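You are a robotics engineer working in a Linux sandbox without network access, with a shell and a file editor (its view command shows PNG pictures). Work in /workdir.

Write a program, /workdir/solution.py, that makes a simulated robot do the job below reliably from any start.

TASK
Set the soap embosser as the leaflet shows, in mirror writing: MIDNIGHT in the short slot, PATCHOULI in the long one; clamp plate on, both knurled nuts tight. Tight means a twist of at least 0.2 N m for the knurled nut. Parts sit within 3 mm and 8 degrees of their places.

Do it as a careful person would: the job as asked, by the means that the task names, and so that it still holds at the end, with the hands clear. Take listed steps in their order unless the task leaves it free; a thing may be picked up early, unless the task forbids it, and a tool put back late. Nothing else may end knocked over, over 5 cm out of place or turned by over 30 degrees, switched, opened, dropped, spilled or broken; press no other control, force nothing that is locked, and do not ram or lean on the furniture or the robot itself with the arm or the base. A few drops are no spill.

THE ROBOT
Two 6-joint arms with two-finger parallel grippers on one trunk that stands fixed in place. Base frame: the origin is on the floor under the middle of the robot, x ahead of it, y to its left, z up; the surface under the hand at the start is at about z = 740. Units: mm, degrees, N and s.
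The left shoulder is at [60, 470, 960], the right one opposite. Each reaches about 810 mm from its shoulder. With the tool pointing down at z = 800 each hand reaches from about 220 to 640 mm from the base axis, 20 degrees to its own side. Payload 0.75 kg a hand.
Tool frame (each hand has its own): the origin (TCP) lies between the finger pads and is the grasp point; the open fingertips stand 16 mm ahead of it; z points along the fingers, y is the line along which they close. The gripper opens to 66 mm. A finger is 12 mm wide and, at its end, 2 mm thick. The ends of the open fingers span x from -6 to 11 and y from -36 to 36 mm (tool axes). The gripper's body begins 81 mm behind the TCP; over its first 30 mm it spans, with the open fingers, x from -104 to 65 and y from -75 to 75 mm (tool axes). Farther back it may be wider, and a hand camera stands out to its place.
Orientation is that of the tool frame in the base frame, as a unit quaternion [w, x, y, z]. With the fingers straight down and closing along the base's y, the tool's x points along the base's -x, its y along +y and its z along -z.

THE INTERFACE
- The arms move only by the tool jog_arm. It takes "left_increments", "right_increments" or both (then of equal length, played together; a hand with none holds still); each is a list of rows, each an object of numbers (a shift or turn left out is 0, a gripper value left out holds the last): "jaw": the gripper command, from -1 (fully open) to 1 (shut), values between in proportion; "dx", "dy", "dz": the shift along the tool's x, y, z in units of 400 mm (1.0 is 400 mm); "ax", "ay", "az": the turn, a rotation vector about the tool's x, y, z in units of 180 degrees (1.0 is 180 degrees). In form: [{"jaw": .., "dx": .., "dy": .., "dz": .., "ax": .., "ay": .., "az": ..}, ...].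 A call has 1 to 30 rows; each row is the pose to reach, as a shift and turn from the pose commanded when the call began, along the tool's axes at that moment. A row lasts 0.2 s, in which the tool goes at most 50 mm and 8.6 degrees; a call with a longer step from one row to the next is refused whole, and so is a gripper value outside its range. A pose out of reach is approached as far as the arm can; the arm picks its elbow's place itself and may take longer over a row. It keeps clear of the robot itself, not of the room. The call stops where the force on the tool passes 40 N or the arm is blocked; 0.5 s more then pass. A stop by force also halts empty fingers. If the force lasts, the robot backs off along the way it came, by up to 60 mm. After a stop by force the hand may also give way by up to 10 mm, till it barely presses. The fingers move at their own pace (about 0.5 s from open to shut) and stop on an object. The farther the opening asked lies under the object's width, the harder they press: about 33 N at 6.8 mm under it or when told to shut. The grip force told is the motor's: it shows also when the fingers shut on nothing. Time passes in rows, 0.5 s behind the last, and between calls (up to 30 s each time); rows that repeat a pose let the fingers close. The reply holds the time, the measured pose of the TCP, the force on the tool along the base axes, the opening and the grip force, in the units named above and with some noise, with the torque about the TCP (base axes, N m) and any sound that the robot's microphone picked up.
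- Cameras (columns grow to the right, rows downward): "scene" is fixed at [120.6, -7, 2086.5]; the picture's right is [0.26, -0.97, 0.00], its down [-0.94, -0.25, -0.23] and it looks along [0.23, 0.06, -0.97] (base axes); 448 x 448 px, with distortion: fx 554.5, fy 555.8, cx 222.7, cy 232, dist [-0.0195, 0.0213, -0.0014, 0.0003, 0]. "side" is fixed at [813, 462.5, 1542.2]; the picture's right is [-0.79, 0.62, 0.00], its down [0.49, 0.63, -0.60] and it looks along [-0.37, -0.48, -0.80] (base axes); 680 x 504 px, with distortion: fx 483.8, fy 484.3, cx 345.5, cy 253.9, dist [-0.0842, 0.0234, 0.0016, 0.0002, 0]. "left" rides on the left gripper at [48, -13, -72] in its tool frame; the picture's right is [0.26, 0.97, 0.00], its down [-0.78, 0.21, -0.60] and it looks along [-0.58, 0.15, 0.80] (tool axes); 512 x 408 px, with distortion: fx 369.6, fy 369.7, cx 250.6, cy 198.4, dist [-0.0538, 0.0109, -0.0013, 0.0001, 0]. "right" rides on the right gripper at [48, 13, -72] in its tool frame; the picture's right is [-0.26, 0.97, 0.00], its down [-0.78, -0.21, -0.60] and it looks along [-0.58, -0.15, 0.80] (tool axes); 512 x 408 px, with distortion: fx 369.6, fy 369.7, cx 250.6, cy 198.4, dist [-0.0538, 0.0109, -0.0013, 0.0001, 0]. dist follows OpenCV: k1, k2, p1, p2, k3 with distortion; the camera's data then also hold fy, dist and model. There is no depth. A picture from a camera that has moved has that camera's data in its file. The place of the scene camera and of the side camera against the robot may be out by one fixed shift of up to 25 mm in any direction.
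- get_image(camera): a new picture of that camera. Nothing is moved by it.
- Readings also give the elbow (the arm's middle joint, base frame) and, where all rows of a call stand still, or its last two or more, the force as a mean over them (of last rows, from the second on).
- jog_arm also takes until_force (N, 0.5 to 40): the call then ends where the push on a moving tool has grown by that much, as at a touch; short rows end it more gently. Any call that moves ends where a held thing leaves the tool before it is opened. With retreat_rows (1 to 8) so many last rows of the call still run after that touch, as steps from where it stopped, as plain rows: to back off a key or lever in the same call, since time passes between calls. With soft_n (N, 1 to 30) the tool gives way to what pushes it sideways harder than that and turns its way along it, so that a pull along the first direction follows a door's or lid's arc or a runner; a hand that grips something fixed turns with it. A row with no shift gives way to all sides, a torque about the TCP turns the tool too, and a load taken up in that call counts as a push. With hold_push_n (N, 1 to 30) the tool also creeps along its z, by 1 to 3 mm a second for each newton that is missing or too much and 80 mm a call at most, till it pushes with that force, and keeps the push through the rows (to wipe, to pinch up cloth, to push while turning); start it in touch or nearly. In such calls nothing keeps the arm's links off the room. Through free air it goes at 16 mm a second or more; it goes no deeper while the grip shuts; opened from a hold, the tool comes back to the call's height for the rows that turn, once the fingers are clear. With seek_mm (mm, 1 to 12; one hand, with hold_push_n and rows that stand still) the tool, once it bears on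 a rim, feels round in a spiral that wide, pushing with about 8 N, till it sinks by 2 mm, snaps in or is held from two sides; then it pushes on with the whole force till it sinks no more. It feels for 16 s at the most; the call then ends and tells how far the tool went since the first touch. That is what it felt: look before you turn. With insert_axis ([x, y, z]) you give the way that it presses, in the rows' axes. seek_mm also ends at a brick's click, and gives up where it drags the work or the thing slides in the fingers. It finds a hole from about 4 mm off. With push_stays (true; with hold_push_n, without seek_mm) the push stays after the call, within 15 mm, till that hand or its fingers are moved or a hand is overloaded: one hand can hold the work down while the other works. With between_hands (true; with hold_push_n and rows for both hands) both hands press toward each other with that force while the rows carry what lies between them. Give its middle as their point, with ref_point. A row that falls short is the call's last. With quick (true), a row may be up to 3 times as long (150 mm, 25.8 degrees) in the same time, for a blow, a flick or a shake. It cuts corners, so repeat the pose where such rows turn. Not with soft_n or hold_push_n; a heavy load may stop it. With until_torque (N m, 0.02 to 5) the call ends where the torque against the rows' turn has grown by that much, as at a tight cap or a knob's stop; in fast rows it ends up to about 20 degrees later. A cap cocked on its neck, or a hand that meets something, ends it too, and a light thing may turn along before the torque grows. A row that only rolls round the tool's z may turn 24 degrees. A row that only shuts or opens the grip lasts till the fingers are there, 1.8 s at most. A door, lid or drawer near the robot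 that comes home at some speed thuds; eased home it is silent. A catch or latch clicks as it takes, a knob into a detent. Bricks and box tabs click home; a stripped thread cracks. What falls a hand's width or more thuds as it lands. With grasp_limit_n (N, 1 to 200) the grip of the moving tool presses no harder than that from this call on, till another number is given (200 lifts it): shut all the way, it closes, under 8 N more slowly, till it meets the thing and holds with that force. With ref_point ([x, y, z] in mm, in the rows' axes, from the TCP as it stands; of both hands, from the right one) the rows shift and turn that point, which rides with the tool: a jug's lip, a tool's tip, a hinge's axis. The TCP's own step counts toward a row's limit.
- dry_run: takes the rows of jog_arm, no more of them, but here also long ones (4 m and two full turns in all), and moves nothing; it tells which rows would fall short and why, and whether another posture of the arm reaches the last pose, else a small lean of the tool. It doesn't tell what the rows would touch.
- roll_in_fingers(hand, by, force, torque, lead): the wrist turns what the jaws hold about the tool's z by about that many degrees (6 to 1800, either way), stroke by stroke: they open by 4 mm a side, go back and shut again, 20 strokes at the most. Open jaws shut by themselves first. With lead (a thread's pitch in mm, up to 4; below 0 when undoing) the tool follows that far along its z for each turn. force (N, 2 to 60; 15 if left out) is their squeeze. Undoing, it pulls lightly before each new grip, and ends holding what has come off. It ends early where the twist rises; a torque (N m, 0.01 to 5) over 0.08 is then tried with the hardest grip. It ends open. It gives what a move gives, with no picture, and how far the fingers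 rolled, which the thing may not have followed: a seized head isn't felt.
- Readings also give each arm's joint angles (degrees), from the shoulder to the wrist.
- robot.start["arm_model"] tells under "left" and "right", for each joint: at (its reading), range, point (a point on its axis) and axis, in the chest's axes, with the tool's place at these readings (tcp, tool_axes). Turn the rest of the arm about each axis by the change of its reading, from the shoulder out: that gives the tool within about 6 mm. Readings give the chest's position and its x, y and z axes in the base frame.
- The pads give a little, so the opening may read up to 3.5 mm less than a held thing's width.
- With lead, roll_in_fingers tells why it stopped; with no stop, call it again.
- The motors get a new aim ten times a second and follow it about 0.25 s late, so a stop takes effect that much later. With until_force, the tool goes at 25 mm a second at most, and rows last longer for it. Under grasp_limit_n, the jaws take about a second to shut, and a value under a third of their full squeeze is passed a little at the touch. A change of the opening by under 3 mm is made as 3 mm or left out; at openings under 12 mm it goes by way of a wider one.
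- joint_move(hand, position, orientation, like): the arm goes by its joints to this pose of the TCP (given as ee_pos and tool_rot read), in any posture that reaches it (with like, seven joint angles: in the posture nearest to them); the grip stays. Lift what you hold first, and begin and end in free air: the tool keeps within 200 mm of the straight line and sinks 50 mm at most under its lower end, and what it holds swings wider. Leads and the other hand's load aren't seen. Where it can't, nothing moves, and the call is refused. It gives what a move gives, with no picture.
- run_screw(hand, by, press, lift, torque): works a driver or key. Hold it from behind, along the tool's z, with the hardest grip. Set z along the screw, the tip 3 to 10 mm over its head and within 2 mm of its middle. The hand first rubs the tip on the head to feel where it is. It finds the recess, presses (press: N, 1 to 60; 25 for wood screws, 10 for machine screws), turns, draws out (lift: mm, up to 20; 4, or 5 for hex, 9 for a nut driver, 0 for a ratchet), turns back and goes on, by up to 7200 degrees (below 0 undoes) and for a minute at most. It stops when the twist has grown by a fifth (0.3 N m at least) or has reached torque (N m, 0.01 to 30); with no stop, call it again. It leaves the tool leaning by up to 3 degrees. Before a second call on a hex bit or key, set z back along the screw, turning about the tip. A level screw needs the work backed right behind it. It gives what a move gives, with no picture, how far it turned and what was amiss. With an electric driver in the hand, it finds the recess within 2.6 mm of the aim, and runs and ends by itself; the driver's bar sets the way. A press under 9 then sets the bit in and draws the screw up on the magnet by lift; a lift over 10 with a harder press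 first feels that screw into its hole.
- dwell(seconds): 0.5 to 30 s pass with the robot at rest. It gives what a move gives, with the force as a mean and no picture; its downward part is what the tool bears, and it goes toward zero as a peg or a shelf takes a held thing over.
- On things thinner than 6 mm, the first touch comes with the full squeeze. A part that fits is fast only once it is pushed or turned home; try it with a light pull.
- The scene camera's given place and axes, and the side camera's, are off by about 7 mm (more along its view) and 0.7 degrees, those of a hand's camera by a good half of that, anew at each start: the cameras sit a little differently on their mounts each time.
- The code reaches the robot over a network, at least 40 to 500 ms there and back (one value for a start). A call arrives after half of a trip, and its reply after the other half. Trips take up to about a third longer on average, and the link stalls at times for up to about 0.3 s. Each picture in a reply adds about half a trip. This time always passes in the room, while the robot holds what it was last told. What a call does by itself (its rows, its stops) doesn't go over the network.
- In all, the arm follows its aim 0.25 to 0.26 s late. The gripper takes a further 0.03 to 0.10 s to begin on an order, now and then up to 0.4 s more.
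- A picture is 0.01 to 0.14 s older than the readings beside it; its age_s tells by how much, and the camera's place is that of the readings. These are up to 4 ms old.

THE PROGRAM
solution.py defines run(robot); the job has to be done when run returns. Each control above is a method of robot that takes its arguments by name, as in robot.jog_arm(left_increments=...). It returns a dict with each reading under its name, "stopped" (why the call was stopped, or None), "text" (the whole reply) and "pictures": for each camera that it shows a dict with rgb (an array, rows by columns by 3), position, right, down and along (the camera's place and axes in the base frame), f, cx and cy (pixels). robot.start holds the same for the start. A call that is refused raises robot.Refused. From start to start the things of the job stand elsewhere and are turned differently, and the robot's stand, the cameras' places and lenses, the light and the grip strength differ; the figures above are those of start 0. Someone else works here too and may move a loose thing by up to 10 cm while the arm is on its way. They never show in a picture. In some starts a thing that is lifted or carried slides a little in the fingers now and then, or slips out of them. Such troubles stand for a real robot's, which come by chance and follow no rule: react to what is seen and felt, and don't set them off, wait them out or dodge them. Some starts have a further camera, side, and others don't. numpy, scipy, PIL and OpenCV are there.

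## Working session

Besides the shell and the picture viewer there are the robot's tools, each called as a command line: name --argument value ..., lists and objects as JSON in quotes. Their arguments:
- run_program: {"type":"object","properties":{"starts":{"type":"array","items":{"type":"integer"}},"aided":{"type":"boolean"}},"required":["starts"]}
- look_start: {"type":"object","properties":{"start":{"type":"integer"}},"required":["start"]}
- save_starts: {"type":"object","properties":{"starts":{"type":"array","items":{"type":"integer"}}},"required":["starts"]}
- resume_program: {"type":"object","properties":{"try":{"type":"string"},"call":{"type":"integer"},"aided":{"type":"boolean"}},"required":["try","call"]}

Start 0 reads:
t: 0.0
left_ee_pos: [344.0, 81.0, 1025.0]
left_tool_rot: [-0.008, 0.002, 1.0, 0.01]
left_contact_force: [-0.6, 0.1, -0.2]
left_wrist_torque: [0.03, 0.02, -0.04]
left_opening: 66.1
left_grasp_force: 0.1
left_joint angles: [53.8, 26.6, 0.0, 59.0, 0.0, 95.9, 53.6]
left_elbow: [171.2, 318.9, 1202.2]
right_ee_pos: [380.4, -170.7, 978.2]
right_tool_rot: [-0.007, -0.003, 1.0, -0.008]
right_contact_force: [-0.1, 0.2, -0.7]
right_wrist_torque: [-0.04, -0.02, 0.0]
right_opening: 66.1
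right_grasp_force: 0.0
right_joint angles: [43.1, 17.5, 0.0, 82.2, -0.1, 81.6, 42.7]
right_elbow: [167.2, -369.9, 1228.0]
chest position: [0.2, 0.2, 959.9]
chest axes: [[1.0, 0.0, 0.0], [0.0, 1.0, 0.0], [0.0, 0.0, 1.0]]
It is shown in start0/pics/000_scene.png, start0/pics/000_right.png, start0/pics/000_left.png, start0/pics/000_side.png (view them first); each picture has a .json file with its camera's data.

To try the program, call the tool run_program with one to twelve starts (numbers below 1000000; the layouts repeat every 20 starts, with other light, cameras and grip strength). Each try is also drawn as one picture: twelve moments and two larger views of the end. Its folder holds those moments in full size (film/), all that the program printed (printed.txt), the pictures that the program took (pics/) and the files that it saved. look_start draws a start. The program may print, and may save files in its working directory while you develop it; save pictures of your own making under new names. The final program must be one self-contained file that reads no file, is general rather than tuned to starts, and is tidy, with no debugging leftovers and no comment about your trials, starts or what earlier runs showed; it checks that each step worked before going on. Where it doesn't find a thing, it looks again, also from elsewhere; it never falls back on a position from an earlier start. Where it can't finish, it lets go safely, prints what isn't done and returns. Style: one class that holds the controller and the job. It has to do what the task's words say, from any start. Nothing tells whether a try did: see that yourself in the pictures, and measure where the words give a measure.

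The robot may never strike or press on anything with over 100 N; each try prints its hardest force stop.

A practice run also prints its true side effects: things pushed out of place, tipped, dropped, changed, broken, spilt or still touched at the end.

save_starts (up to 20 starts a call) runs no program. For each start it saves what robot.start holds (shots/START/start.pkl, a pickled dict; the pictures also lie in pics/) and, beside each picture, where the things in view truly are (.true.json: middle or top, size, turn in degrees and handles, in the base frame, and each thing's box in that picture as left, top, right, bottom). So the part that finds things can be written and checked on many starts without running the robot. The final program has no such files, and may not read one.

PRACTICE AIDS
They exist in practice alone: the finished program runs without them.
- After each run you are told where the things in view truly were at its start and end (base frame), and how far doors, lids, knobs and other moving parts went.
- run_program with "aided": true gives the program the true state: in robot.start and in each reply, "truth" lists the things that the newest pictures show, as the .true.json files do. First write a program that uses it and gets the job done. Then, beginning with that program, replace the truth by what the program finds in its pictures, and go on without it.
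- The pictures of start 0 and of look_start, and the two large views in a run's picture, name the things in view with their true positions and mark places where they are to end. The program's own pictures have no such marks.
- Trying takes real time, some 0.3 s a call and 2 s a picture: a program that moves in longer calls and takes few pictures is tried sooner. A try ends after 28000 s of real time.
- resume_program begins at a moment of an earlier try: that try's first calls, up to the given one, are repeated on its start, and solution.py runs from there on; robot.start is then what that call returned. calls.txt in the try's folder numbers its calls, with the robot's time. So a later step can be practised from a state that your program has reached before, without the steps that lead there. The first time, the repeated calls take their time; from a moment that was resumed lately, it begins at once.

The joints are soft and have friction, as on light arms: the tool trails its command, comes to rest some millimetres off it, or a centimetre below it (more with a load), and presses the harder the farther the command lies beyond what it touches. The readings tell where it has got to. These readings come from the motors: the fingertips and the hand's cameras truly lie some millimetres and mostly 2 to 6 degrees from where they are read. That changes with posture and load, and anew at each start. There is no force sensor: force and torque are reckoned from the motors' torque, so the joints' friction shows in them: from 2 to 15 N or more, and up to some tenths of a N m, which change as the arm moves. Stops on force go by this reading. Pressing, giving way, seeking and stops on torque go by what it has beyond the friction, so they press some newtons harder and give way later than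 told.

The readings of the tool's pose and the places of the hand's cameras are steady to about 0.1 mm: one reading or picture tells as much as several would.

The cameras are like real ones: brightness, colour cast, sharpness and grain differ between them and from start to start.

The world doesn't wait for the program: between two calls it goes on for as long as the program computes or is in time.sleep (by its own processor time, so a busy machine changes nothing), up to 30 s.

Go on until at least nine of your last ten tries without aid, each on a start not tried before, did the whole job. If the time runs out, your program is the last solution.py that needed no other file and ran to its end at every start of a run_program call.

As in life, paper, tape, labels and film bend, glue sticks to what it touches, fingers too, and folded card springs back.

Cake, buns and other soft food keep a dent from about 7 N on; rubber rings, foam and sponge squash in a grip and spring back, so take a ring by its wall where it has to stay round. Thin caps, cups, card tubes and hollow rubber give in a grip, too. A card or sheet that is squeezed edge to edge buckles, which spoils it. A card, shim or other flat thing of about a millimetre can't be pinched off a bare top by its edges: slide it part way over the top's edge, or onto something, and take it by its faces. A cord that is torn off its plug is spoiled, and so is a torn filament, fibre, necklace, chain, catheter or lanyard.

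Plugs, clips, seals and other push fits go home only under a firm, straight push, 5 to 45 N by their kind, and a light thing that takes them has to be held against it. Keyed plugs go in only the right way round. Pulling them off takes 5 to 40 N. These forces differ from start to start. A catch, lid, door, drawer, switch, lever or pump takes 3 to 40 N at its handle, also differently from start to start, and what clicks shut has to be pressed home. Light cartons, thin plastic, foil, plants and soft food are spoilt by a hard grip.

```bash
cd /workdir; ls -laR . | head -50; nproc; free -g; python3 -c "import cv2, scipy, numpy; print(cv2.__version__, scipy.__version__, numpy.__version__)"; pip list 2>/dev/null
```

```text
.:
total 16
drwxr-xr-x  4 agent agent 4096 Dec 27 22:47 .
drwxr-xr-x 22 root  root  4096 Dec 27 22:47 ..
drwxr-xr-x  2 agent agent 4096 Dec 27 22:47 pics
drwxr-xr-x  3 agent agent 4096 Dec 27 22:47 start0

./pics:
total 8
drwxr-xr-x 2 agent agent 4096 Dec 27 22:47 .
drwxr-xr-x 4 agent agent 4096 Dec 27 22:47 ..

./start0:
total 12
drwxr-xr-x 3 agent agent 4096 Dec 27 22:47 .
drwxr-xr-x 4 agent agent 4096 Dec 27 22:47 ..
drwxr-xr-x 2 agent agent 4096 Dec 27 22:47 pics

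./start0/pics:
total 1504
drwxr-xr-x 2 agent agent   4096 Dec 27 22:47 .
drwxr-xr-x 3 agent agent   4096 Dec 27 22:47 ..
-rw-r--r-- 1 agent agent    273 Jan  1  1970 000_left.json
-rw-r--r-- 1 agent agent 302721 Jan  1  1970 000_left.png
-rw-r--r-- 1 agent agent    278 Jan  1  1970 000_right.json
-rw-r--r-- 1 agent agent 288459 Jan  1  1970 000_right.png
-rw-r--r-- 1 agent agent    273 Jan  1  1970 000_scene.json
-rw-r--r-- 1 agent agent 331470 Jan  1  1970 000_scene.png
-rw-r--r-- 1 agent agent    273 Jan  1  1970 000_side.json
-rw-r--r-- 1 agent agent 586321 Jan  1  1970 000_side.png
2
               total        used        free      shared  buff/cache   available
Mem:               3           0           3           0           0           3
Swap:              0           0           0
4.12.0 1.16.1 2.3.5
```

View /workdir/start0/pics/000_scene.png

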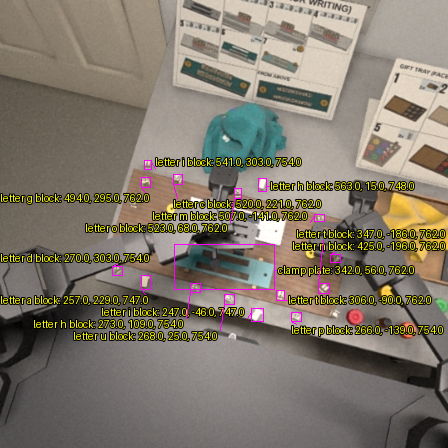

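View /workdir/start0/pics/000_right.png

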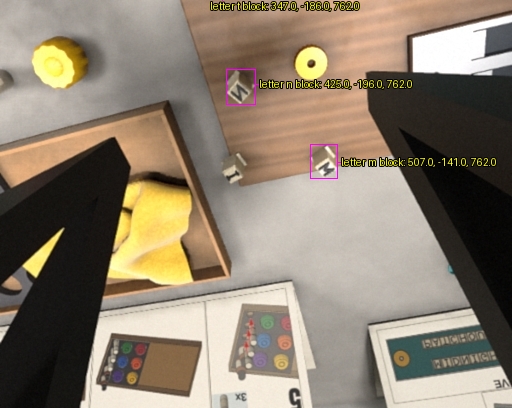

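View /workdir/start0/pics/000_left.png

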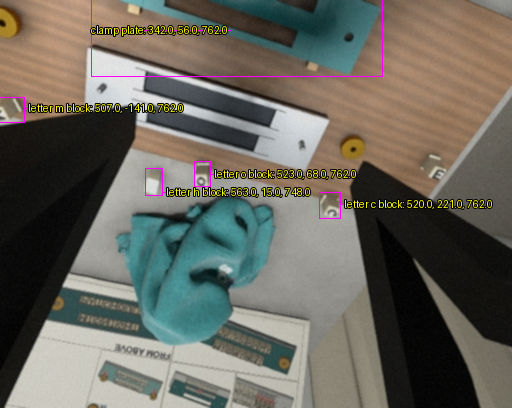

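View /workdir/start0/pics/000_side.png

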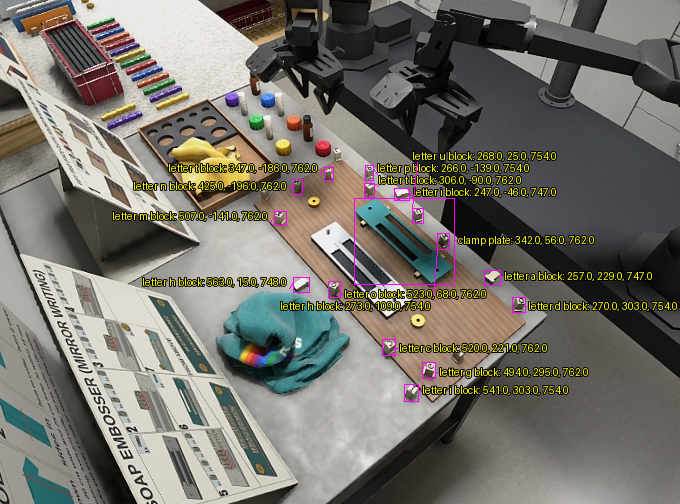

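save_starts --starts '[0,1,2,3,4,5,6,7,8,9,10,11,12,13,14,15,16,17,18,19]'

```text
shots/0: start.pkl, pics/000_scene.true.json, pics/000_right.true.json, pics/000_left.true.json, pics/000_side.true.json
shots/1: start.pkl, pics/000_scene.true.json, pics/000_right.true.json, pics/000_left.true.json, pics/000_side.true.json
shots/2: start.pkl, pics/000_scene.true.json, pics/000_right.true.json, pics/000_left.true.json, pics/000_side.true.json
shots/3: start.pkl, pics/000_scene.true.json, pics/000_right.true.json, pics/000_left.true.json, pics/000_side.true.json
shots/4: start.pkl, pics/000_scene.true.json, pics/000_right.true.json, pics/000_left.true.json, pics/000_side.true.json
shots/5: start.pkl, pics/000_scene.true.json, pics/000_right.true.json, pics/000_left.true.json, pics/000_side.true.json
shots/6: start.pkl, pics/000_scene.true.json, pics/000_right.true.json, pics/000_left.true.json, pics/000_side.true.json
shots/7: start.pkl, pics/000_scene.true.json, pics/000_right.true.json, pics/000_left.true.json, pics/000_side.true.json
shots/8: start.pkl, pics/000_scene.true.json, pics/000_right.true.json, pics/000_left.true.json, pics/000_side.true.json
shots/9: start.pkl, pics/000_scene.true.json, pics/000_right.true.json, pics/000_left.true.json, pics/000_side.true.json
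shots/10: start.pkl, pics/000_scene.true.json, pics/000_right.true.json, pics/000_left.true.json, pics/000_side.true.json
shots/11: start.pkl, pics/000_scene.true.json, pics/000_right.true.json, pics/000_left.true.json, pics/000_side.true.json
shots/12: start.pkl, pics/000_scene.true.json, pics/000_right.true.json, pics/000_left.true.json, pics/000_side.true.json
shots/13: start.pkl, pics/000_scene.true.json, pics/000_right.true.json, pics/000_left.true.json, pics/000_side.true.json
shots/14: start.pkl, pics/000_scene.true.json, pics/000_right.true.json, pics/000_left.true.json, pics/000_side.true.json
shots/15: start.pkl, pics/000_scene.true.json, pics/000_right.true.json, pics/000_left.true.json, pics/000_side.true.json
shots/16: start.pkl, pics/000_scene.true.json, pics/000_right.true.json, pics/000_left.true.json, pics/000_side.true.json
shots/17: start.pkl, pics/000_scene.true.json, pics/000_right.true.json, pics/000_left.true.json, pics/000_side.true.json
shots/18: start.pkl, pics/000_scene.true.json, pics/000_right.true.json, pics/000_left.true.json, pics/000_side.true.json
shots/19: start.pkl, pics/000_scene.true.json, pics/000_right.true.json, pics/000_left.true.json, pics/000_side.true.json
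```

```bash
cd /workdir; cat start0/pics/*.json; python3 --version; python3 -m pip list 2>/dev/null | head -50; fc-list | head; which gcc g++ cc; df -h .
```

```text
{"position": [296.3, 66.8, 1097.8], "right": [-0.2514, 0.9676, 0.0244], "down": [0.7852, 0.1891, 0.5897], "along": [0.566, 0.1675, -0.8072], "f": 369.6, "cx": 250.6, "cy": 198.4, "fy": 369.7, "dist": [-0.0538, 0.0109, -0.0013, 0.0001, 0], "model": "radial", "age_s": 0.026}{"position": [332.4, -156.4, 1050.9], "right": [0.2513, 0.9678, -0.0172], "down": [0.7849, -0.1933, 0.5887], "along": [0.5664, -0.1615, -0.8082], "f": 369.6, "cx": 250.6, "cy": 198.4, "fy": 369.7, "dist": [-0.0538, 0.0109, -0.0013, 0.0001, 0], "model": "radial", "age_s": 0.043}{"position": [120.6, -7.0, 2086.5], "right": [0.259, -0.9659, 0.0], "down": [-0.9389, -0.2518, -0.2345], "along": [0.2265, 0.0607, -0.9721], "f": 554.5, "cx": 222.7, "cy": 232.0, "fy": 555.8, "dist": [-0.0195, 0.0213, -0.0014, 0.0003, 0], "model": "radial", "age_s": 0.044}{"position": [813.0, 462.5, 1542.2], "right": [-0.7884, 0.6152, 0.0], "down": [0.4904, 0.6285, -0.6037], "along": [-0.3714, -0.476, -0.7972], "f": 483.8, "cx": 345.5, "cy": 253.9, "fy": 484.3, "dist": [-0.0842, 0.0234, 0.0016, 0.0002, 0], "model": "radial", "age_s": 0.058}Python 3.13.15
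Filesystem      Size  Used Avail Use% Mounted on
/dev/vda        252G  1.4G   80G   2% /bash: fc-list: command not found
which: no gcc in (/usr/local/sbin:/usr/local/bin:/usr/sbin:/usr/bin:/sbin:/bin)
which: no g++ in (/usr/local/sbin:/usr/local/bin:/usr/sbin:/usr/bin:/sbin:/bin)
which: no cc in (/usr/local/sbin:/usr/local/bin:/usr/sbin:/usr/bin:/sbin:/bin)
```

```bash
cd /workdir; ls -R shots/0; python3 -c "
import json,pickle
for c in ['scene','left','right','side']:
    d=json.load(open(f'shots/0/pics/000_{c}.true.json'))
    print(c)
    if isinstance(d,list):
        for t in d: print(t)
    else: print(json.dumps(d,indent=0)[:6000])
s=pickle.load(open('shots/0/start.pkl','rb'))
for k,v in s.items():
    if k=='pictures': print({c:list(p.keys()) for c,p in v.items()})
    else: print(k,v)
"
```

```text
shots/0:
pics
start.pkl

shots/0/pics:
000_left.json
000_left.png
000_left.true.json
000_right.json
000_right.png
000_right.true.json
000_scene.json
000_scene.png
000_scene.true.json
000_side.json
000_side.png
000_side.true.json
scene
{
"time_s": 0.0,
"things": [
{
"name": "clamp plate",
"centre": [
342.0,
56.0,
762.0
],
"size": [
232.0,
60.0,
4.0
],
"yaw": -90.0,
"tilt": 0,
"foot_top_z": [
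760.0,
764.0
],
"box": [
174,
244,
274,
289
]
},
{
"name": "letter m block",
"centre": [
507.0,
-141.0,
762.0
],
"size": [
14.0,
19.0,
29.0
],
"yaw": 26.0,
"tilt": 0,
"foot_top_z": [
748.0,
777.0
],
"box": [
314,
214,
324,
221
]
},
{
"name": "letter i block",
"centre": [
541.0,
303.0,
754.0
],
"size": [
14.0,
19.0,
29.0
],
"yaw": -77.0,
"tilt": 0,
"foot_top_z": [
740.0,
769.0
],
"box": [
144,
160,
151,
169
]
},
{
"name": "letter d block",
"centre": [
270.0,
303.0,
754.0
],
"size": [
14.0,
19.0,
29.0
],
"yaw": 142.0,
"tilt": 0,
"foot_top_z": [
740.0,
769.0
],
"box": [
112,
266,
122,
275
]
},
{
"name": "letter n block",
"centre": [
425.0,
-196.0,
762.0
],
"size": [
14.0,
19.0,
29.0
],
"yaw": 125.0,
"tilt": 0,
"foot_top_z": [
748.0,
777.0
],
"box": [
330,
254,
340,
262
]
},
{
"name": "letter i block",
"centre": [
247.0,
-46.0,
747.0
],
"size": [
14.0,
19.0,
29.0
],
"yaw": -50.0,
"tilt": 90,
"foot_top_z": [
740.0,
754.0
],
"box": [
251,
308,
263,
321
]
},
{
"name": "letter g block",
"centre": [
494.0,
295.0,
762.0
],
"size": [
14.0,
19.0,
29.0
],
"yaw": 34.0,
"tilt": 0,
"foot_top_z": [
748.0,
777.0
],
"box": [
141,
177,
150,
187
]
},
{
"name": "letter h block",
"centre": [
563.0,
15.0,
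748.0
],
"size": [
14.0,
19.0,
29.0
],
"yaw": -94.0,
"tilt": 97,
"foot_top_z": [
737.0,
760.0
],
"box": [
258,
178,
266,
191
]
},
{
"name": "letter t block",
"centre": [
306.0,
-90.0,
762.0
],
"size": [
14.0,
19.0,
29.0
],
"yaw": 90.0,
"tilt": 0,
"foot_top_z": [
748.0,
777.0
],
"box": [
276,
290,
284,
300
]
},
{
"name": "letter p block",
"centre": [
266.0,
-139.0,
754.0
],
"size": [
14.0,
19.0,
29.0
],
"yaw": -13.0,
"tilt": 0,
"foot_top_z": [
740.0,
769.0
],
"box": [
291,
312,
301,
321
]
},
{
"name": "letter a block",
"centre": [
257.0,
229.0,
747.0
],
"size": [
14.0,
19.0,
29.0
],
"yaw": 11.0,
"tilt": 90,
"foot_top_z": [
740.0,
754.0
],
"box": [
141,
275,
150,
289
]
},
{
"name": "letter t block",
"centre": [
347.0,
-186.0,
762.0
],
"size": [
14.0,
19.0,
29.0
],
"yaw": -123.0,
"tilt": 0,
"foot_top_z": [
748.0,
777.0
],
"box": [
318,
283,
329,
293
]
},
{
"name": "letter c block",
"centre": [
520.0,
221.0,
762.0
],
"size": [
14.0,
19.0,
29.0
],
"yaw": 178.0,
"tilt": 0,
"foot_top_z": [
748.0,
777.0
],
"box": [
173,
174,
182,
184
]
},
{
"name": "letter h block",
"centre": [
273.0,
109.0,
754.0
],
"size": [
14.0,
19.0,
29.0
],
"yaw": 174.0,
"tilt": 0,
"foot_top_z": [
740.0,
769.0
],
"box": [
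190,
283,
200,
292
]
},
{
"name": "letter o block",
"centre": [
523.0,
68.0,
762.0
],
"size": [
14.0,
19.0,
29.0
],
"yaw": -72.0,
"tilt": 0,
"foot_top_z": [
748.0,
777.0
],
"box": [
234,
188,
241,
198
]
},
{
"name": "letter u block",
"centre": [
268.0,
25.0,
754.0
],
"size": [
14.0,
19.0,
29.0
],
"yaw": -18.0,
"tilt": 0,
"foot_top_z": [
740.0,
769.0
],
"box": [
224,
294,
234,
304
]
}
]
}
left
{
"time_s": 0.0,
"things": [
{
"name": "clamp plate",
"centre": [
342.0,
56.0,
762.0
],
"size": [
232.0,
60.0,
4.0
],
"yaw": -90.0,
"tilt": 0,
"foot_top_z": [
760.0,
764.0
],
"box": [
91,
-17,
382,
76
]
},
{
"name": "letter m block",
"centre": [
507.0,
-141.0,
762.0
],
"size": [
14.0,
19.0,
29.0
],
"yaw": 26.0,
"tilt": 0,
"foot_top_z": [
748.0,
777.0
],
"box": [
-10,
97,
24,
122
]
},
{
"name": "letter i block",
"centre": [
541.0,
303.0,
754.0
],
"size": [
14.0,
19.0,
29.0
],
"yaw": -77.0,
"tilt": 0,
"foot_top_z": [
740.0,
769.0
]
},
{
"name": "letter d block",
"centre": [
270.0,
303.0,
754.0
],
"size": [
14.0,
19.0,
29.0
],
"yaw": 142.0,
"tilt": 0,
"foot_top_z": [
740.0,
769.0
]
},
{
"name": "letter n block",
"centre": [
425.0,
-196.0,
762.0
],
"size": [
14.0,
19.0,
29.0
],
"yaw": 125.0,
"tilt": 0,
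"foot_top_z": [
748.0,
777.0
]
},
{
"name": "letter i block",
"centre": [
247.0,
-46.0,
747.0
],
"size": [
14.0,
19.0,
29.0
],
"yaw": -50.0,
"tilt": 90,
"foot_top_z": [
740.0,
754.0
]
},
{
"name": "letter g block",
"centre": [
494.0,
295.0,
762.0
],
"size": [
14.0,
19.0,
29.0
],
"yaw": 34.0,
"tilt": 0,
"foot_top_z": [
748.0,
777.0
]
},
{
"name": "letter h block",
"centre": [
563.0,
15.0,
748.0
],
"size": [
14.0,
19.0,
29.0
],
"yaw": -94.0,
"tilt": 97,
"foot_top_z": [
737.0,
760.0
],
"box": [
145,
168,
162,
195
]
},
{
"name": "letter t block",
"centre": [
306.0,
-90.0,
762.0
],
"size": [
14.0,
19.0,
29.0
],
"yaw": 90.0,
"tilt": 0,
"foot_top_z": [
748.0,
777.0
]
},
{
"name": "letter p block",
"centre": [
266.0,
-139.0,
754.0
],
"size": [
14.0,
19.0,
29.0
],
"yaw": -13.0,
"tilt": 0,
"foot_top_z": [
740.0,
769.0
]
},
{
"name": "letter a block",
"centre": [
257.0,
229.0,
747.0
],
"size": [
14.0,
19.0,
29.0
],
"yaw": 11.0,
"tilt": 90,
"foot_top_z": [
740.0,
754.0
]
},
{
"name": "letter t block",
"centre": [
347.0,
-186.0,
762.0
],
"size": [
14.0,
19.0,
29.0
],
"yaw": -123.0,
"tilt": 0,
"foot_top_z": [
748.0,
777.0
]
},
{
"name": "letter c block",
"centre": [
520.0,
221.0,
762.0
],
"size": [
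14.0,
19.0,
29.0
],
"yaw": 178.0,
"tilt": 0,
"foot_top_z": [
748.0,
777.0
],
"box": [
319,
192,
340,
218
]
},
{
"name": "letter h block",
"centre": [
273.0,
109.0,
754.0
],
"size": [
14.0,
19.0,
29.0
],
"yaw": 174.0,
"tilt": 0,
"foot_top_z": [
740.0,
769.0
]
},
{
"name": "letter o block",
"centre": [
523.0,
68.0,
762.0
],
"size": [
14.0,
19.0,
29.0
],
"yaw": -72.0,
"tilt": 0,
"foot_top_z": [
748.0,
777.0
],
"box": [
194,
161,
210,
186
]
},
{
"name": "letter u block",
"centre": [
268.0,
25.0,
754.0
],
"size": [
14.0,
19.0,
29.0
],
"yaw": -18.0,
"tilt": 0,
"foot_top_z": [
740.0,
769.0
]
}
]
}
right
{
"time_s": 0.0,
"things": [
{
"name": "clamp plate",
"centre": [
342.0,
56.0,
762.0
],
"size": [
232.0,
60.0,
4.0
],
"yaw": -90.0,
"tilt": 0,
"foot_top_z": [
760.0,
764.0
]
},
{
"name": "letter m block",
"centre": [
507.0,
-141.0,
762.0
],
"size": [
14.0,
19.0,
29.0
],
"yaw": 26.0,
"tilt": 0,
"foot_top_z": [
748.0,
777.0
],
"box": [
310,
144,
337,
178
]
},
{
"name": "letter i block",
"centre": [
541.0,
303.0,
754.0
],
"size": [
14.0,
19.0,
29.0
],
"yaw": -77.0,
"tilt": 0,
"foot_top_z": [
740.0,
769.0
]
},
{
"name": "letter d block",
"centre": [
270.0,
303.0,
754.0
],
"size": [
14.0,
19.0,
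29.0
],
"yaw": 142.0,
"tilt": 0,
"foot_top_z": [
740.0,
769.0
]
},
{
"name": "letter n block",
"centre": [
425.0,
-196.0,
762.0
],
"size": [
14.0,
19.0,
29.0
],
"yaw": 125.0,
"tilt": 0,
"foot_top_z": [
748.0,
777.0
],
"box": [
226,
69,
255,
104
]
},
{
"name": "letter i block",
"centre": [
247.0,
-46.0,
747.0
],
"size": [
14.0,
19.0,
29.0
],
"yaw": -50.0,
"tilt": 90,
"foot_top_z": [
740.0,
754.0
]
},
{
"name": "letter g block",
"centre": [
494.0,
295.0,
762.0
],
"size": [
14.0,
19.0,
29.0
],
"yaw": 34.0,
"tilt": 0,
"foot_top_z": [
748.0,
777.0
]
},
{
"name": "letter h block",
"centre": [
563.0,
15.0,
748.0
],
"size": [
14.0,
19.0,
29.0
],
"yaw": -94.0,
"tilt": 97,
"foot_top_z": [
737.0,
760.0
]
},
{
"name": "letter t block",
"centre": [
306.0,
-90.0,
762.0
],
"size": [
14.0,
19.0,
29.0
],
"yaw": 90.0,
"tilt": 0,
"foot_top_z": [
748.0,
777.0
]
},
{
"name": "letter p block",
"centre": [
266.0,
-139.0,
754.0
],
"size": [
14.0,
19.0,
29.0
],
"yaw": -13.0,
"tilt": 0,
"foot_top_z": [
740.0,
769.0
]
},
{
"name": "letter a block",
"centre": [
257.0,
229.0,
747.0
],
"size": [
14.0,
19.0,
29.0
],
"yaw": 11.0,
"tilt": 90,
"foot_top_z": [
740.0,
754.0
]
},
{
"name": "letter t block",
"centre": [
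347.0,
-186.0,
762.0
],
"size": [
14.0,
19.0,
29.0
],
"yaw": -123.0,
"tilt": 0,
"foot_top_z": [
748.0,
777.0
],
"box": [
210,
-18,
234,
-7
]
},
{
"name": "letter c block",
"centre": [
520.0,
221.0,
762.0
],
"size": [
14.0,
19.0,
29.0
],
"yaw": 178.0,
"tilt": 0,
"foot_top_z": [
748.0,
777.0
]
},
{
"name": "letter h block",
"centre": [
273.0,
109.0,
754.0
],
"size": [
14.0,
19.0,
29.0
],
"yaw": 174.0,
"tilt": 0,
"foot_top_z": [
740.0,
769.0
]
},
{
"name": "letter o block",
"centre": [
523.0,
68.0,
762.0
],
"size": [
14.0,
19.0,
29.0
],
"yaw": -72.0,
"tilt": 0,
"foot_top_z": [
748.0,
777.0
]
},
{
"name": "letter u block",
"centre": [
268.0,
25.0,
754.0
],
"size": [
14.0,
19.0,
29.0
],
"yaw": -18.0,
"tilt": 0,
"foot_top_z": [
740.0,
769.0
]
}
]
}
side
{
"time_s": 0.0,
"things": [
{
"name": "clamp plate",
"centre": [
342.0,
56.0,
762.0
],
"size": [
232.0,
60.0,
4.0
],
"yaw": -90.0,
"tilt": 0,
"foot_top_z": [
760.0,
764.0
],
"box": [
354,
198,
454,
284
]
},
{
"name": "letter m block",
"centre": [
507.0,
-141.0,
762.0
],
"size": [
14.0,
19.0,
29.0
],
"yaw": 26.0,
"tilt": 0,
"foot_top_z": [
748.0,
777.0
],
"box": [
274,
211,
286,
225
]
},
{
"name": "letter i block",
"centre": [
541.0,
303.0,
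754.0
],
"size": [
14.0,
19.0,
29.0
],
"yaw": -77.0,
"tilt": 0,
"foot_top_z": [
740.0,
769.0
],
"box": [
404,
384,
418,
401
]
},
{
"name": "letter d block",
"centre": [
270.0,
303.0,
754.0
],
"size": [
14.0,
19.0,
29.0
],
"yaw": 142.0,
"tilt": 0,
"foot_top_z": [
740.0,
769.0
],
"box": [
512,
297,
525,
312
]
},
{
"name": "letter n block",
"centre": [
425.0,
-196.0,
762.0
],
"size": [
14.0,
19.0,
29.0
],
"yaw": 125.0,
"tilt": 0,
"foot_top_z": [
748.0,
777.0
],
"box": [
293,
179,
302,
194
]
},
{
"name": "letter i block",
"centre": [
247.0,
-46.0,
747.0
],
"size": [
14.0,
19.0,
29.0
],
"yaw": -50.0,
"tilt": 90,
"foot_top_z": [
740.0,
754.0
],
"box": [
394,
188,
409,
200
]
},
{
"name": "letter g block",
"centre": [
494.0,
295.0,
762.0
],
"size": [
14.0,
19.0,
29.0
],
"yaw": 34.0,
"tilt": 0,
"foot_top_z": [
748.0,
777.0
],
"box": [
422,
362,
435,
378
]
},
{
"name": "letter h block",
"centre": [
563.0,
15.0,
748.0
],
"size": [
14.0,
19.0,
29.0
],
"yaw": -94.0,
"tilt": 97,
"foot_top_z": [
737.0,
760.0
],
"box": [
293,
277,
309,
292
]
},
{
"name": "letter t block",
"centre": [
306.0,
-90.0,
762.0
],
"size": [
14.0,
19.0,
29.0
],
"yaw": 90.0,
"tilt": 0,
"foot_top_z": [
748.0,
777.0
],
"box": [
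364,
183,
374,
197
]
},
{
"name": "letter p block",
"centre": [
266.0,
-139.0,
754.0
],
"size": [
14.0,
19.0,
29.0
],
"yaw": -13.0,
"tilt": 0,
"foot_top_z": [
740.0,
769.0
],
"box": [
365,
165,
373,
180
]
},
{
"name": "letter a block",
"centre": [
257.0,
229.0,
747.0
],
"size": [
14.0,
19.0,
29.0
],
"yaw": 11.0,
"tilt": 90,
"foot_top_z": [
740.0,
754.0
],
"box": [
484,
270,
500,
285
]
},
{
"name": "letter t block",
"centre": [
347.0,
-186.0,
762.0
],
"size": [
14.0,
19.0,
29.0
],
"yaw": -123.0,
"tilt": 0,
"foot_top_z": [
748.0,
777.0
],
"box": [
324,
167,
333,
180
]
},
{
"name": "letter c block",
"centre": [
520.0,
221.0,
762.0
],
"size": [
14.0,
19.0,
29.0
],
"yaw": 178.0,
"tilt": 0,
"foot_top_z": [
748.0,
777.0
],
"box": [
382,
339,
395,
355
]
},
{
"name": "letter h block",
"centre": [
273.0,
109.0,
754.0
],
"size": [
14.0,
19.0,
29.0
],
"yaw": 174.0,
"tilt": 0,
"foot_top_z": [
740.0,
769.0
],
"box": [
437,
233,
449,
249
]
},
{
"name": "letter o block",
"centre": [
523.0,
68.0,
762.0
],
"size": [
14.0,
19.0,
29.0
],
"yaw": -72.0,
"tilt": 0,
"foot_top_z": [
748.0,
777.0
],
"box": [
328,
281,
340,
297
]
},
{
"name": "letter u block",
"centre": [
268.0,
25.0,
754.0
],
"size": [
14.0,
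19.0,
29.0
],
"yaw": -18.0,
"tilt": 0,
"foot_top_z": [
740.0,
769.0
],
"box": [
412,
208,
423,
223
]
}
]
}
stopped None
text t: 0.0
left_ee_pos: [344.0, 81.0, 1025.0]
left_tool_rot: [-0.008, 0.002, 1.0, 0.01]
left_contact_force: [-0.6, 0.1, -0.2]
left_wrist_torque: [0.03, 0.02, -0.04]
left_opening: 66.1
left_grasp_force: 0.1
left_joint angles: [53.8, 26.6, 0.0, 59.0, 0.0, 95.9, 53.6]
left_elbow: [171.2, 318.9, 1202.2]
right_ee_pos: [380.4, -170.7, 978.2]
right_tool_rot: [-0.007, -0.003, 1.0, -0.008]
right_contact_force: [-0.1, 0.2, -0.7]
right_wrist_torque: [-0.04, -0.02, 0.0]
right_opening: 66.1
right_grasp_force: 0.0
right_joint angles: [43.1, 17.5, 0.0, 82.2, -0.1, 81.6, 42.7]
right_elbow: [167.2, -369.9, 1228.0]
chest position: [0.2, 0.2, 959.9]
chest axes: [[1.0, 0.0, 0.0], [0.0, 1.0, 0.0], [0.0, 0.0, 1.0]]
t 0.0
left_ee_pos [344.0, 81.0, 1025.0]
left_tool_rot [-0.008, 0.002, 1.0, 0.01]
left_contact_force [-0.6, 0.1, -0.2]
left_wrist_torque [0.03, 0.02, -0.04]
left_opening 66.1
left_grasp_force 0.1
left_joint angles [53.8, 26.6, 0.0, 59.0, 0.0, 95.9, 53.6]
left_elbow [171.2, 318.9, 1202.2]
right_ee_pos [380.4, -170.7, 978.2]
right_tool_rot [-0.007, -0.003, 1.0, -0.008]
right_contact_force [-0.1, 0.2, -0.7]
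right_wrist_torque [-0.04, -0.02, 0.0]
right_opening 66.1
right_grasp_force 0.0
right_joint angles [43.1, 17.5, 0.0, 82.2, -0.1, 81.6, 42.7]
right_elbow [167.2, -369.9, 1228.0]
chest position [0.2, 0.2, 959.9]
chest axes [[1.0, 0.0, 0.0], [0.0, 1.0, 0.0], [0.0, 0.0, 1.0]]
{'scene': ['position', 'right', 'down', 'along', 'f', 'cx', 'cy', 'fy', 'dist', 'model', 'age_s', 'rgb'], 'right': ['position', 'right', 'down', 'along', 'f', 'cx', 'cy', 'fy', 'dist', 'model', 'age_s', 'rgb'], 'left': ['position', 'right', 'down', 'along', 'f', 'cx', 'cy', 'fy', 'dist', 'model', 'age_s', 'rgb'], 'side': ['position', 'right', 'down', 'along', 'f', 'cx', 'cy', 'fy', 'dist', 'model', 'age_s', 'rgb']}
arm_model {'left': {'at': [53.84, 26.56, 0.0, 58.98, 0.04, 95.92, 53.61], 'range': [[-175.0, 175.0], [-104.0, 70.0], [0.0, 0.0], [2.0, 178.0], [-175.0, 175.0], [-105.0, 126.0], [-175.0, 175.0]], 'point': [[60.0, 470.0, -48.0], [60.0, 470.0, 0.0], [60.0, 470.0, 0.0], [170.6, 318.7, 241.7], [288.2, 157.7, 257.3], [347.1, 77.2, 265.0], [345.4, 79.3, 160.3]], 'axis': [[0.0, 0.0, -1.0], [0.8074, 0.5901, 0.0], [0.0, 0.0, 0.0], [0.8074, 0.5901, 0.0], [-0.5883, 0.8049, -0.0778], [0.8074, 0.59, -0.0007], [0.0156, -0.0202, 0.9997]], 'slides': [False, False, False, False, False, False, False], 'tcp': [344.0, 81.2, 65.3], 'tool_axes': [[-0.9999, 0.0031, 0.0149], [0.0034, 0.9998, 0.0201], [-0.0148, 0.0202, -0.9997]]}, 'right': {'at': [43.09, 17.48, 0.0, 82.17, -0.06, 81.59, 42.73], 'range': [[-175.0, 175.0], [-104.0, 70.0], [0.0, 0.0], [2.0, 178.0], [-175.0, 175.0], [-105.0, 126.0], [-175.0, 175.0]], 'point': [[60.0, -470.0, -48.1], [60.0, -470.0, 0.0], [60.0, -470.0, 0.0], [167.3, -369.6, 268.3], [311.3, -235.0, 234.7], [383.3, -167.6, 218.0], [381.7, -169.2, 113.3]], 'axis': [[0.0, 0.0, 1.0], [-0.6831,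 0.7303, 0.0], [0.0, 0.0, 0.0], [-0.6831, 0.7303, 0.0], [0.72, 0.6734, -0.1676], [-0.6832, 0.7302, -0.001], [-0.0151, -0.0155, -0.9998]], 'slides': [False, False, False, False, False, False, False], 'tcp': [380.4, -170.7, 18.3], 'tool_axes': [[-0.9999, -0.0056, 0.0144], [-0.0058, 0.9999, -0.0155], [-0.0143, -0.0155, -0.9998]]}}
```

```bash
cd /workdir; mkdir -p dev v; cat > dev/common.py <<'E'
import json,pickle,numpy as np,cv2,os,glob
def truth(s):
    T={}
    out=[]
    for c in ['scene','left','right','side']:
        p=f'/workdir/shots/{s}/pics/000_{c}.true.json'
        if not os.path.exists(p): continue
        for t in json.load(open(p))['things']:
            k=(t['name'],tuple(t['centre']))
            if k not in T: T[k]=t; out.append(t)
    return out
def start(s): return pickle.load(open(f'/workdir/shots/{s}/start.pkl','rb'))
E
cd dev; python3 -c "
from common import *
for s in range(20):
    T=truth(s); st=start(s)
    print(s,list(st['pictures']),st['chest position'],st['left_ee_pos'],st['right_ee_pos'], st['pictures']['scene']['rgb'].shape, st['pictures']['left']['rgb'].shape,st['pictures']['left']['f'])
    print('  ',' '.join(f\"{t['name'].replace('letter ','').replace(' block','')}({t['centre'][0]:.0f},{t['centre'][1]:.0f},{t['centre'][2]:.0f}|{t['yaw']:.0f}{'|T'+str(t['tilt']) if t['tilt'] else ''})\" for t in T))
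"
```

```text
0 ['scene', 'right', 'left', 'side'] [0.2, 0.2, 959.9] [344.0, 81.0, 1025.0] [380.4, -170.7, 978.2] (448, 448, 3) (408, 512, 3) 369.6
   clamp plate(342,56,762|-90) m(507,-141,762|26) i(541,303,754|-77) d(270,303,754|142) n(425,-196,762|125) i(247,-46,747|-50|T90) g(494,295,762|34) h(563,15,748|-94|T97) t(306,-90,762|90) p(266,-139,754|-13) a(257,229,747|11|T90) t(347,-186,762|-123) c(520,221,762|178) h(273,109,754|174) o(523,68,762|-72) u(268,25,754|-18)
1 ['scene', 'right', 'left', 'side'] [-0.1, -0.1, 960.1] [341.6, 241.5, 1086.0] [282.2, -61.7, 1067.2] (448, 448, 3) (408, 512, 3) 369.6
   clamp plate(392,106,762|-90) m(370,-79,762|105) i(315,70,747|-85|T90) d(448,173,762|-4) n(528,-39,762|30) i(393,305,762|145) g(432,274,762|-67) h(567,-5,762|-109) t(382,-45,762|-180) p(558,95,762|-90) a(475,259,762|153) t(402,-194,754|20) c(346,354,762|-145) h(592,220,754|-39) o(337,-11,762|-139) u(337,-151,762|-116)
2 ['scene', 'right', 'left', 'side'] [-0.1, -0.1, 960.1] [433.3, 275.9, 1010.3] [281.8, -62.5, 1078.8] (448, 448, 3) (408, 512, 3) 369.6
   clamp plate(342,156,762|-90) m(554,130,747|-61|T90) i(299,319,762|-7) d(519,339,762|125) n(451,-87,762|-85) i(431,308,762|-66) g(267,207,754|146) h(336,427,762|128) t(329,3,762|-102) p(325,-106,762|-80) a(544,168,747|-168|T90) t(509,40,762|-107) c(543,188,747|-22|T90) h(346,328,762|38) o(542,-13,754|114) u(266,41,754|48)
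3 ['scene', 'right', 'left', 'side'] [-0.0, -0.1, 960.1] [315.8, 160.9, 1077.8] [325.4, -135.8, 1015.6] (448, 448, 3) (408, 512, 3) 369.6
   clamp plate(392,106,762|-90) m(363,-112,762|-148) i(318,41,754|67) d(537,304,762|-27) n(394,-167,762|-179) i(302,368,747|81|T90) g(363,363,762|-173) h(570,80,762|-165) t(488,-151,762|-122) p(508,-70,762|-107) a(533,341,762|26) t(534,-108,762|3) c(605,180,748|169|T83) h(299,224,747|11|T90) o(445,76,762|-167) u(606,-75,747|43|T90)
4 ['scene', 'right', 'left', 'side'] [-0.2, -0.1, 959.9] [280.2, 72.9, 1075.0] [346.0, -233.8, 1058.3] (448, 448, 3) (408, 512, 3) 369.6
   clamp plate(342,-44,762|-90) m(465,-194,762|94) i(550,147,747|18|T90) d(264,114,754|-179) n(543,-69,754|15) i(518,58,762|-138) g(456,101,762|-104) h(245,-23,747|156|T90) t(339,-303,762|78) p(475,-345,747|-93|T90) a(562,195,748|103|T97) t(489,-229,762|4) c(285,38,762|-105) h(444,235,762|-84) o(266,-189,754|-99) u(559,-316,748|-97|T97)
5 ['scene', 'right', 'left', 'side'] [0.0, 0.1, 959.9] [340.7, 92.5, 1007.8] [399.5, -226.0, 999.4] (448, 448, 3) (408, 512, 3) 369.6
   clamp plate(342,6,762|-90) m(452,-168,762|-71) i(519,-16,762|98) d(567,-115,748|-100|T97) n(364,-306,747|-102|T90) i(269,225,754|-165) g(265,89,754|-25) h(326,245,762|136) t(295,148,762|-113) p(519,17,762|62) a(558,169,747|132|T90) t(497,-286,754|-113) c(516,89,762|-115) h(360,158,762|-22) o(500,-187,762|-175) u(303,-155,762|166)
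6 ['scene', 'right', 'left', 'side'] [0.0, 0.0, 960.0] [392.3, 363.0, 1005.5] [350.1, -27.7, 955.2] (448, 448, 3) (408, 512, 3) 369.6
   clamp plate(342,106,762|-90) m(245,-104,747|142|T90) i(250,340,748|107|T97) d(516,278,762|115) n(285,72,762|-143) i(394,282,762|-37) g(387,341,762|-67) h(341,379,762|-124) t(346,273,762|90) p(512,139,762|123) a(537,390,754|85) t(379,-207,747|137|T90) c(432,285,762|126) h(538,356,754|-174) o(264,-148,754|159) u(420,-154,762|-38)
7 ['scene', 'right', 'left', 'side'] [-0.1, 0.1, 959.9] [278.6, 76.3, 1057.3] [361.5, -208.4, 990.8] (448, 448, 3) (408, 512, 3) 369.6
   clamp plate(342,6,762|-90) m(512,-64,762|-180) i(519,121,762|-44) d(268,122,754|-135) n(264,26,748|94|T97) i(393,236,762|-139) g(512,45,762|109) h(540,-175,754|-82) t(322,-221,762|31) p(541,-112,754|-116) a(558,274,747|57|T90) t(387,-229,762|-14) c(385,161,762|26) h(477,242,762|28) o(260,-31,747|-131|T90) u(435,-189,762|92)
8 ['scene', 'right', 'left', 'side'] [0.1, 0.2, 960.1] [328.6, 128.8, 1020.6] [319.4, -151.9, 1066.7] (448, 448, 3) (408, 512, 3) 369.6
   clamp plate(342,56,762|-90) m(432,-242,747|114|T90) i(256,301,747|-105|T90) d(265,167,754|94) n(328,-200,762|-5) i(268,242,754|-24) g(547,119,749|-98|T94) h(507,-68,762|174) t(266,-178,754|34) p(324,-102,762|153) a(553,163,749|-7|T82) t(257,98,747|-33|T90) c(368,231,762|100) h(476,248,762|-177) o(255,-39,747|-146|T90) u(388,-254,747|-34|T90)
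9 ['scene', 'right', 'left', 'side'] [-0.1, -0.1, 960.0] [437.9, 281.2, 1020.0] [330.7, -122.4, 1018.0] (448, 448, 3) (408, 512, 3) 369.6
   clamp plate(442,56,762|-90) m(616,-28,762|50) i(396,202,762|126) d(552,209,762|172) n(413,-183,762|25) i(365,-71,747|-177|T90) g(581,311,762|55) h(656,265,748|104|T97) t(443,223,762|-149) p(504,-207,762|-145) a(421,300,762|43) t(364,-160,754|70) c(398,249,762|126) h(493,261,762|12) o(638,103,754|-176) u(452,-234,754|0)
10 ['scene', 'right', 'left', 'side'] [0.1, 0.0, 960.0] [271.4, 100.8, 1069.4] [368.9, -193.9, 980.0] (448, 448, 3) (408, 512, 3) 369.6
   clamp plate(342,6,762|-90) m(348,-194,762|89) i(474,211,762|116) d(396,27,762|25) n(541,-251,754|154) i(331,160,762|-114) g(257,250,747|17|T90) h(536,136,754|-88) t(514,101,762|170) p(541,-114,754|89) a(537,205,754|14) t(442,-205,762|-71) c(347,261,762|-107) h(539,-18,754|166) o(446,-287,754|95) u(287,-223,762|-131)
11 ['scene', 'right', 'left', 'side'] [-0.1, 0.1, 960.1] [355.0, 220.7, 998.5] [274.7, -89.9, 1063.8] (448, 448, 3) (408, 512, 3) 369.6
   clamp plate(442,56,762|-90) m(356,-153,747|-126|T90) i(394,240,762|-34) d(607,272,762|127) n(642,113,747|10|T90) i(429,254,762|155) g(482,258,762|-67) h(611,166,762|81) t(363,161,754|152) p(620,-104,762|80) a(597,200,762|68) t(614,73,762|98) c(437,213,762|-178) h(416,321,762|7) o(620,41,762|-100) u(439,-128,762|91)
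12 ['scene', 'right', 'left', 'side'] [-0.0, 0.1, 960.1] [384.3, 163.5, 980.9] [363.4, -205.5, 1012.2] (448, 448, 3) (408, 512, 3) 369.6
   clamp plate(392,6,762|-90) m(467,-191,762|101) i(560,134,762|172) d(298,-36,747|8|T90) n(349,-137,762|-2) i(401,-141,762|117) g(432,167,762|-123) h(565,-27,762|70) t(561,-183,762|-98) p(303,-56,747|160|T90) a(492,171,762|57) t(455,-149,762|178) c(314,188,754|17) h(594,211,754|-73) o(606,-60,747|81|T90) u(572,26,762|-121)
13 ['scene', 'right', 'left', 'side'] [-0.1, 0.1, 960.0] [334.3, 114.1, 988.4] [320.6, -148.6, 1005.0] (448, 448, 3) (408, 512, 3) 369.6
   clamp plate(392,6,762|-90) m(562,-193,762|-96) i(387,283,762|92) d(590,166,754|-179) n(566,-16,762|109) i(315,101,754|71) g(540,208,762|66) h(594,211,754|158) t(315,-215,754|24) p(466,-265,762|-135) a(377,197,762|157) t(580,-296,747|-76|T90) c(563,36,762|173) h(345,280,762|-81) o(296,0,748|75|T97) u(550,-226,762|-108)
14 ['scene', 'right', 'left', 'side'] [0.0, -0.1, 960.0] [314.6, 161.9, 1070.1] [363.5, -204.5, 980.8] (448, 448, 3) (408, 512, 3) 369.6
   clamp plate(342,6,762|-90) m(541,-153,754|-152) i(550,-32,747|19|T90) d(266,-62,754|147) n(473,-141,762|-161) i(520,260,762|-80) g(248,160,747|-166|T90) h(258,136,748|-86|T97) t(399,-138,762|-52) p(314,-216,762|63) a(296,255,762|-10) t(344,-265,762|174) c(323,145,762|-162) h(397,20,762|89) o(546,-235,747|-38|T90) u(564,-108,748|-87|T97)
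15 ['scene', 'right', 'left', 'side'] [-0.1, -0.1, 960.1] [269.8, 107.0, 1069.3] [332.5, -118.0, 1019.2] (448, 448, 3) (408, 512, 3) 369.6
   clamp plate(342,156,762|-90) m(301,-84,762|142) i(410,307,762|104) d(286,365,762|-116) n(476,-112,762|166) i(298,297,762|-9) g(252,240,748|-90|T97) h(540,430,754|117) t(475,4,762|100) p(247,9,747|18|T90) a(363,319,762|-23) t(563,23,747|-3|T90) c(553,86,747|38|T90) h(515,121,762|-125) o(508,222,762|-92) u(355,-83,762|-16)
16 ['scene', 'right', 'left', 'side'] [0.0, 0.0, 960.0] [379.2, 174.3, 988.7] [388.7, -150.3, 956.8] (448, 448, 3) (408, 512, 3) 369.6
   clamp plate(342,156,762|-90) m(522,38,762|75) i(248,165,747|23|T90) d(519,242,762|-75) n(505,-110,762|-66) i(546,310,754|-79) g(268,333,754|116) h(466,342,762|99) t(497,-80,762|-81) p(265,39,754|-70) a(354,430,762|125) t(538,-2,754|-149) c(540,146,754|158) h(246,283,748|17|T97) o(255,117,747|128|T90) u(323,-8,762|-147)
17 ['scene', 'right', 'left', 'side'] [-0.1, -0.0, 959.8] [319.7, 153.0, 1049.2] [338.8, -95.8, 981.7] (448, 448, 3) (408, 512, 3) 369.6
   clamp plate(392,106,762|-90) m(562,26,762|-82) i(446,-8,762|168) d(593,84,754|176) n(567,-187,754|71) i(373,382,762|-24) g(335,358,762|33) h(588,243,754|-45) t(317,122,754|-69) p(528,-90,762|158) a(446,269,762|-129) t(430,-193,754|-152) c(594,194,754|82) h(367,260,762|151) o(317,-145,754|-161) u(593,-80,754|-16)
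18 ['scene', 'right', 'left', 'side'] [0.1, -0.1, 960.1] [333.2, 117.6, 1037.0] [327.3, -131.0, 999.5] (448, 448, 3) (408, 512, 3) 369.6
   clamp plate(392,6,762|-90) m(446,-23,762|172) i(593,171,754|-144) d(606,218,748|62|T97) n(297,-165,747|-41|T90) i(339,261,762|-31) g(343,194,762|-85) h(560,-61,762|-30) t(300,-9,747|-179|T90) p(570,24,762|-41) a(440,151,762|2) t(421,-163,762|-2) c(495,183,762|-72) h(591,246,747|-164|T90) o(563,-110,762|-104) u(503,-156,762|-146)
19 ['scene', 'right', 'left', 'side'] [-0.1, -0.1, 959.9] [381.7, 168.7, 986.5] [371.6, -190.1, 1025.7] (448, 448, 3) (408, 512, 3) 369.6
   clamp plate(392,56,762|-90) m(477,-188,762|143) i(319,210,754|151) d(506,236,762|80) n(535,-243,747|96|T90) i(450,272,762|-96) g(381,231,762|100) h(600,129,749|75|T90) t(557,62,762|-148) p(403,-209,762|80) a(592,223,754|-161) t(299,-71,747|-150|T90) c(535,205,762|91) h(592,309,754|144) o(338,53,762|-180) u(592,-44,754|-83)
```

```bash
cd /workdir; python3 -c "
import cv2
for c in ['side','left','right','scene']:
    im=cv2.imread(f'shots/0/pics/000_{c}.png')
    cv2.imwrite(f'v/s0_{c}.png',cv2.resize(im,None,fx=2.2,fy=2.2,interpolation=cv2.INTER_CUBIC))
"
```

```text
(no output)
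```

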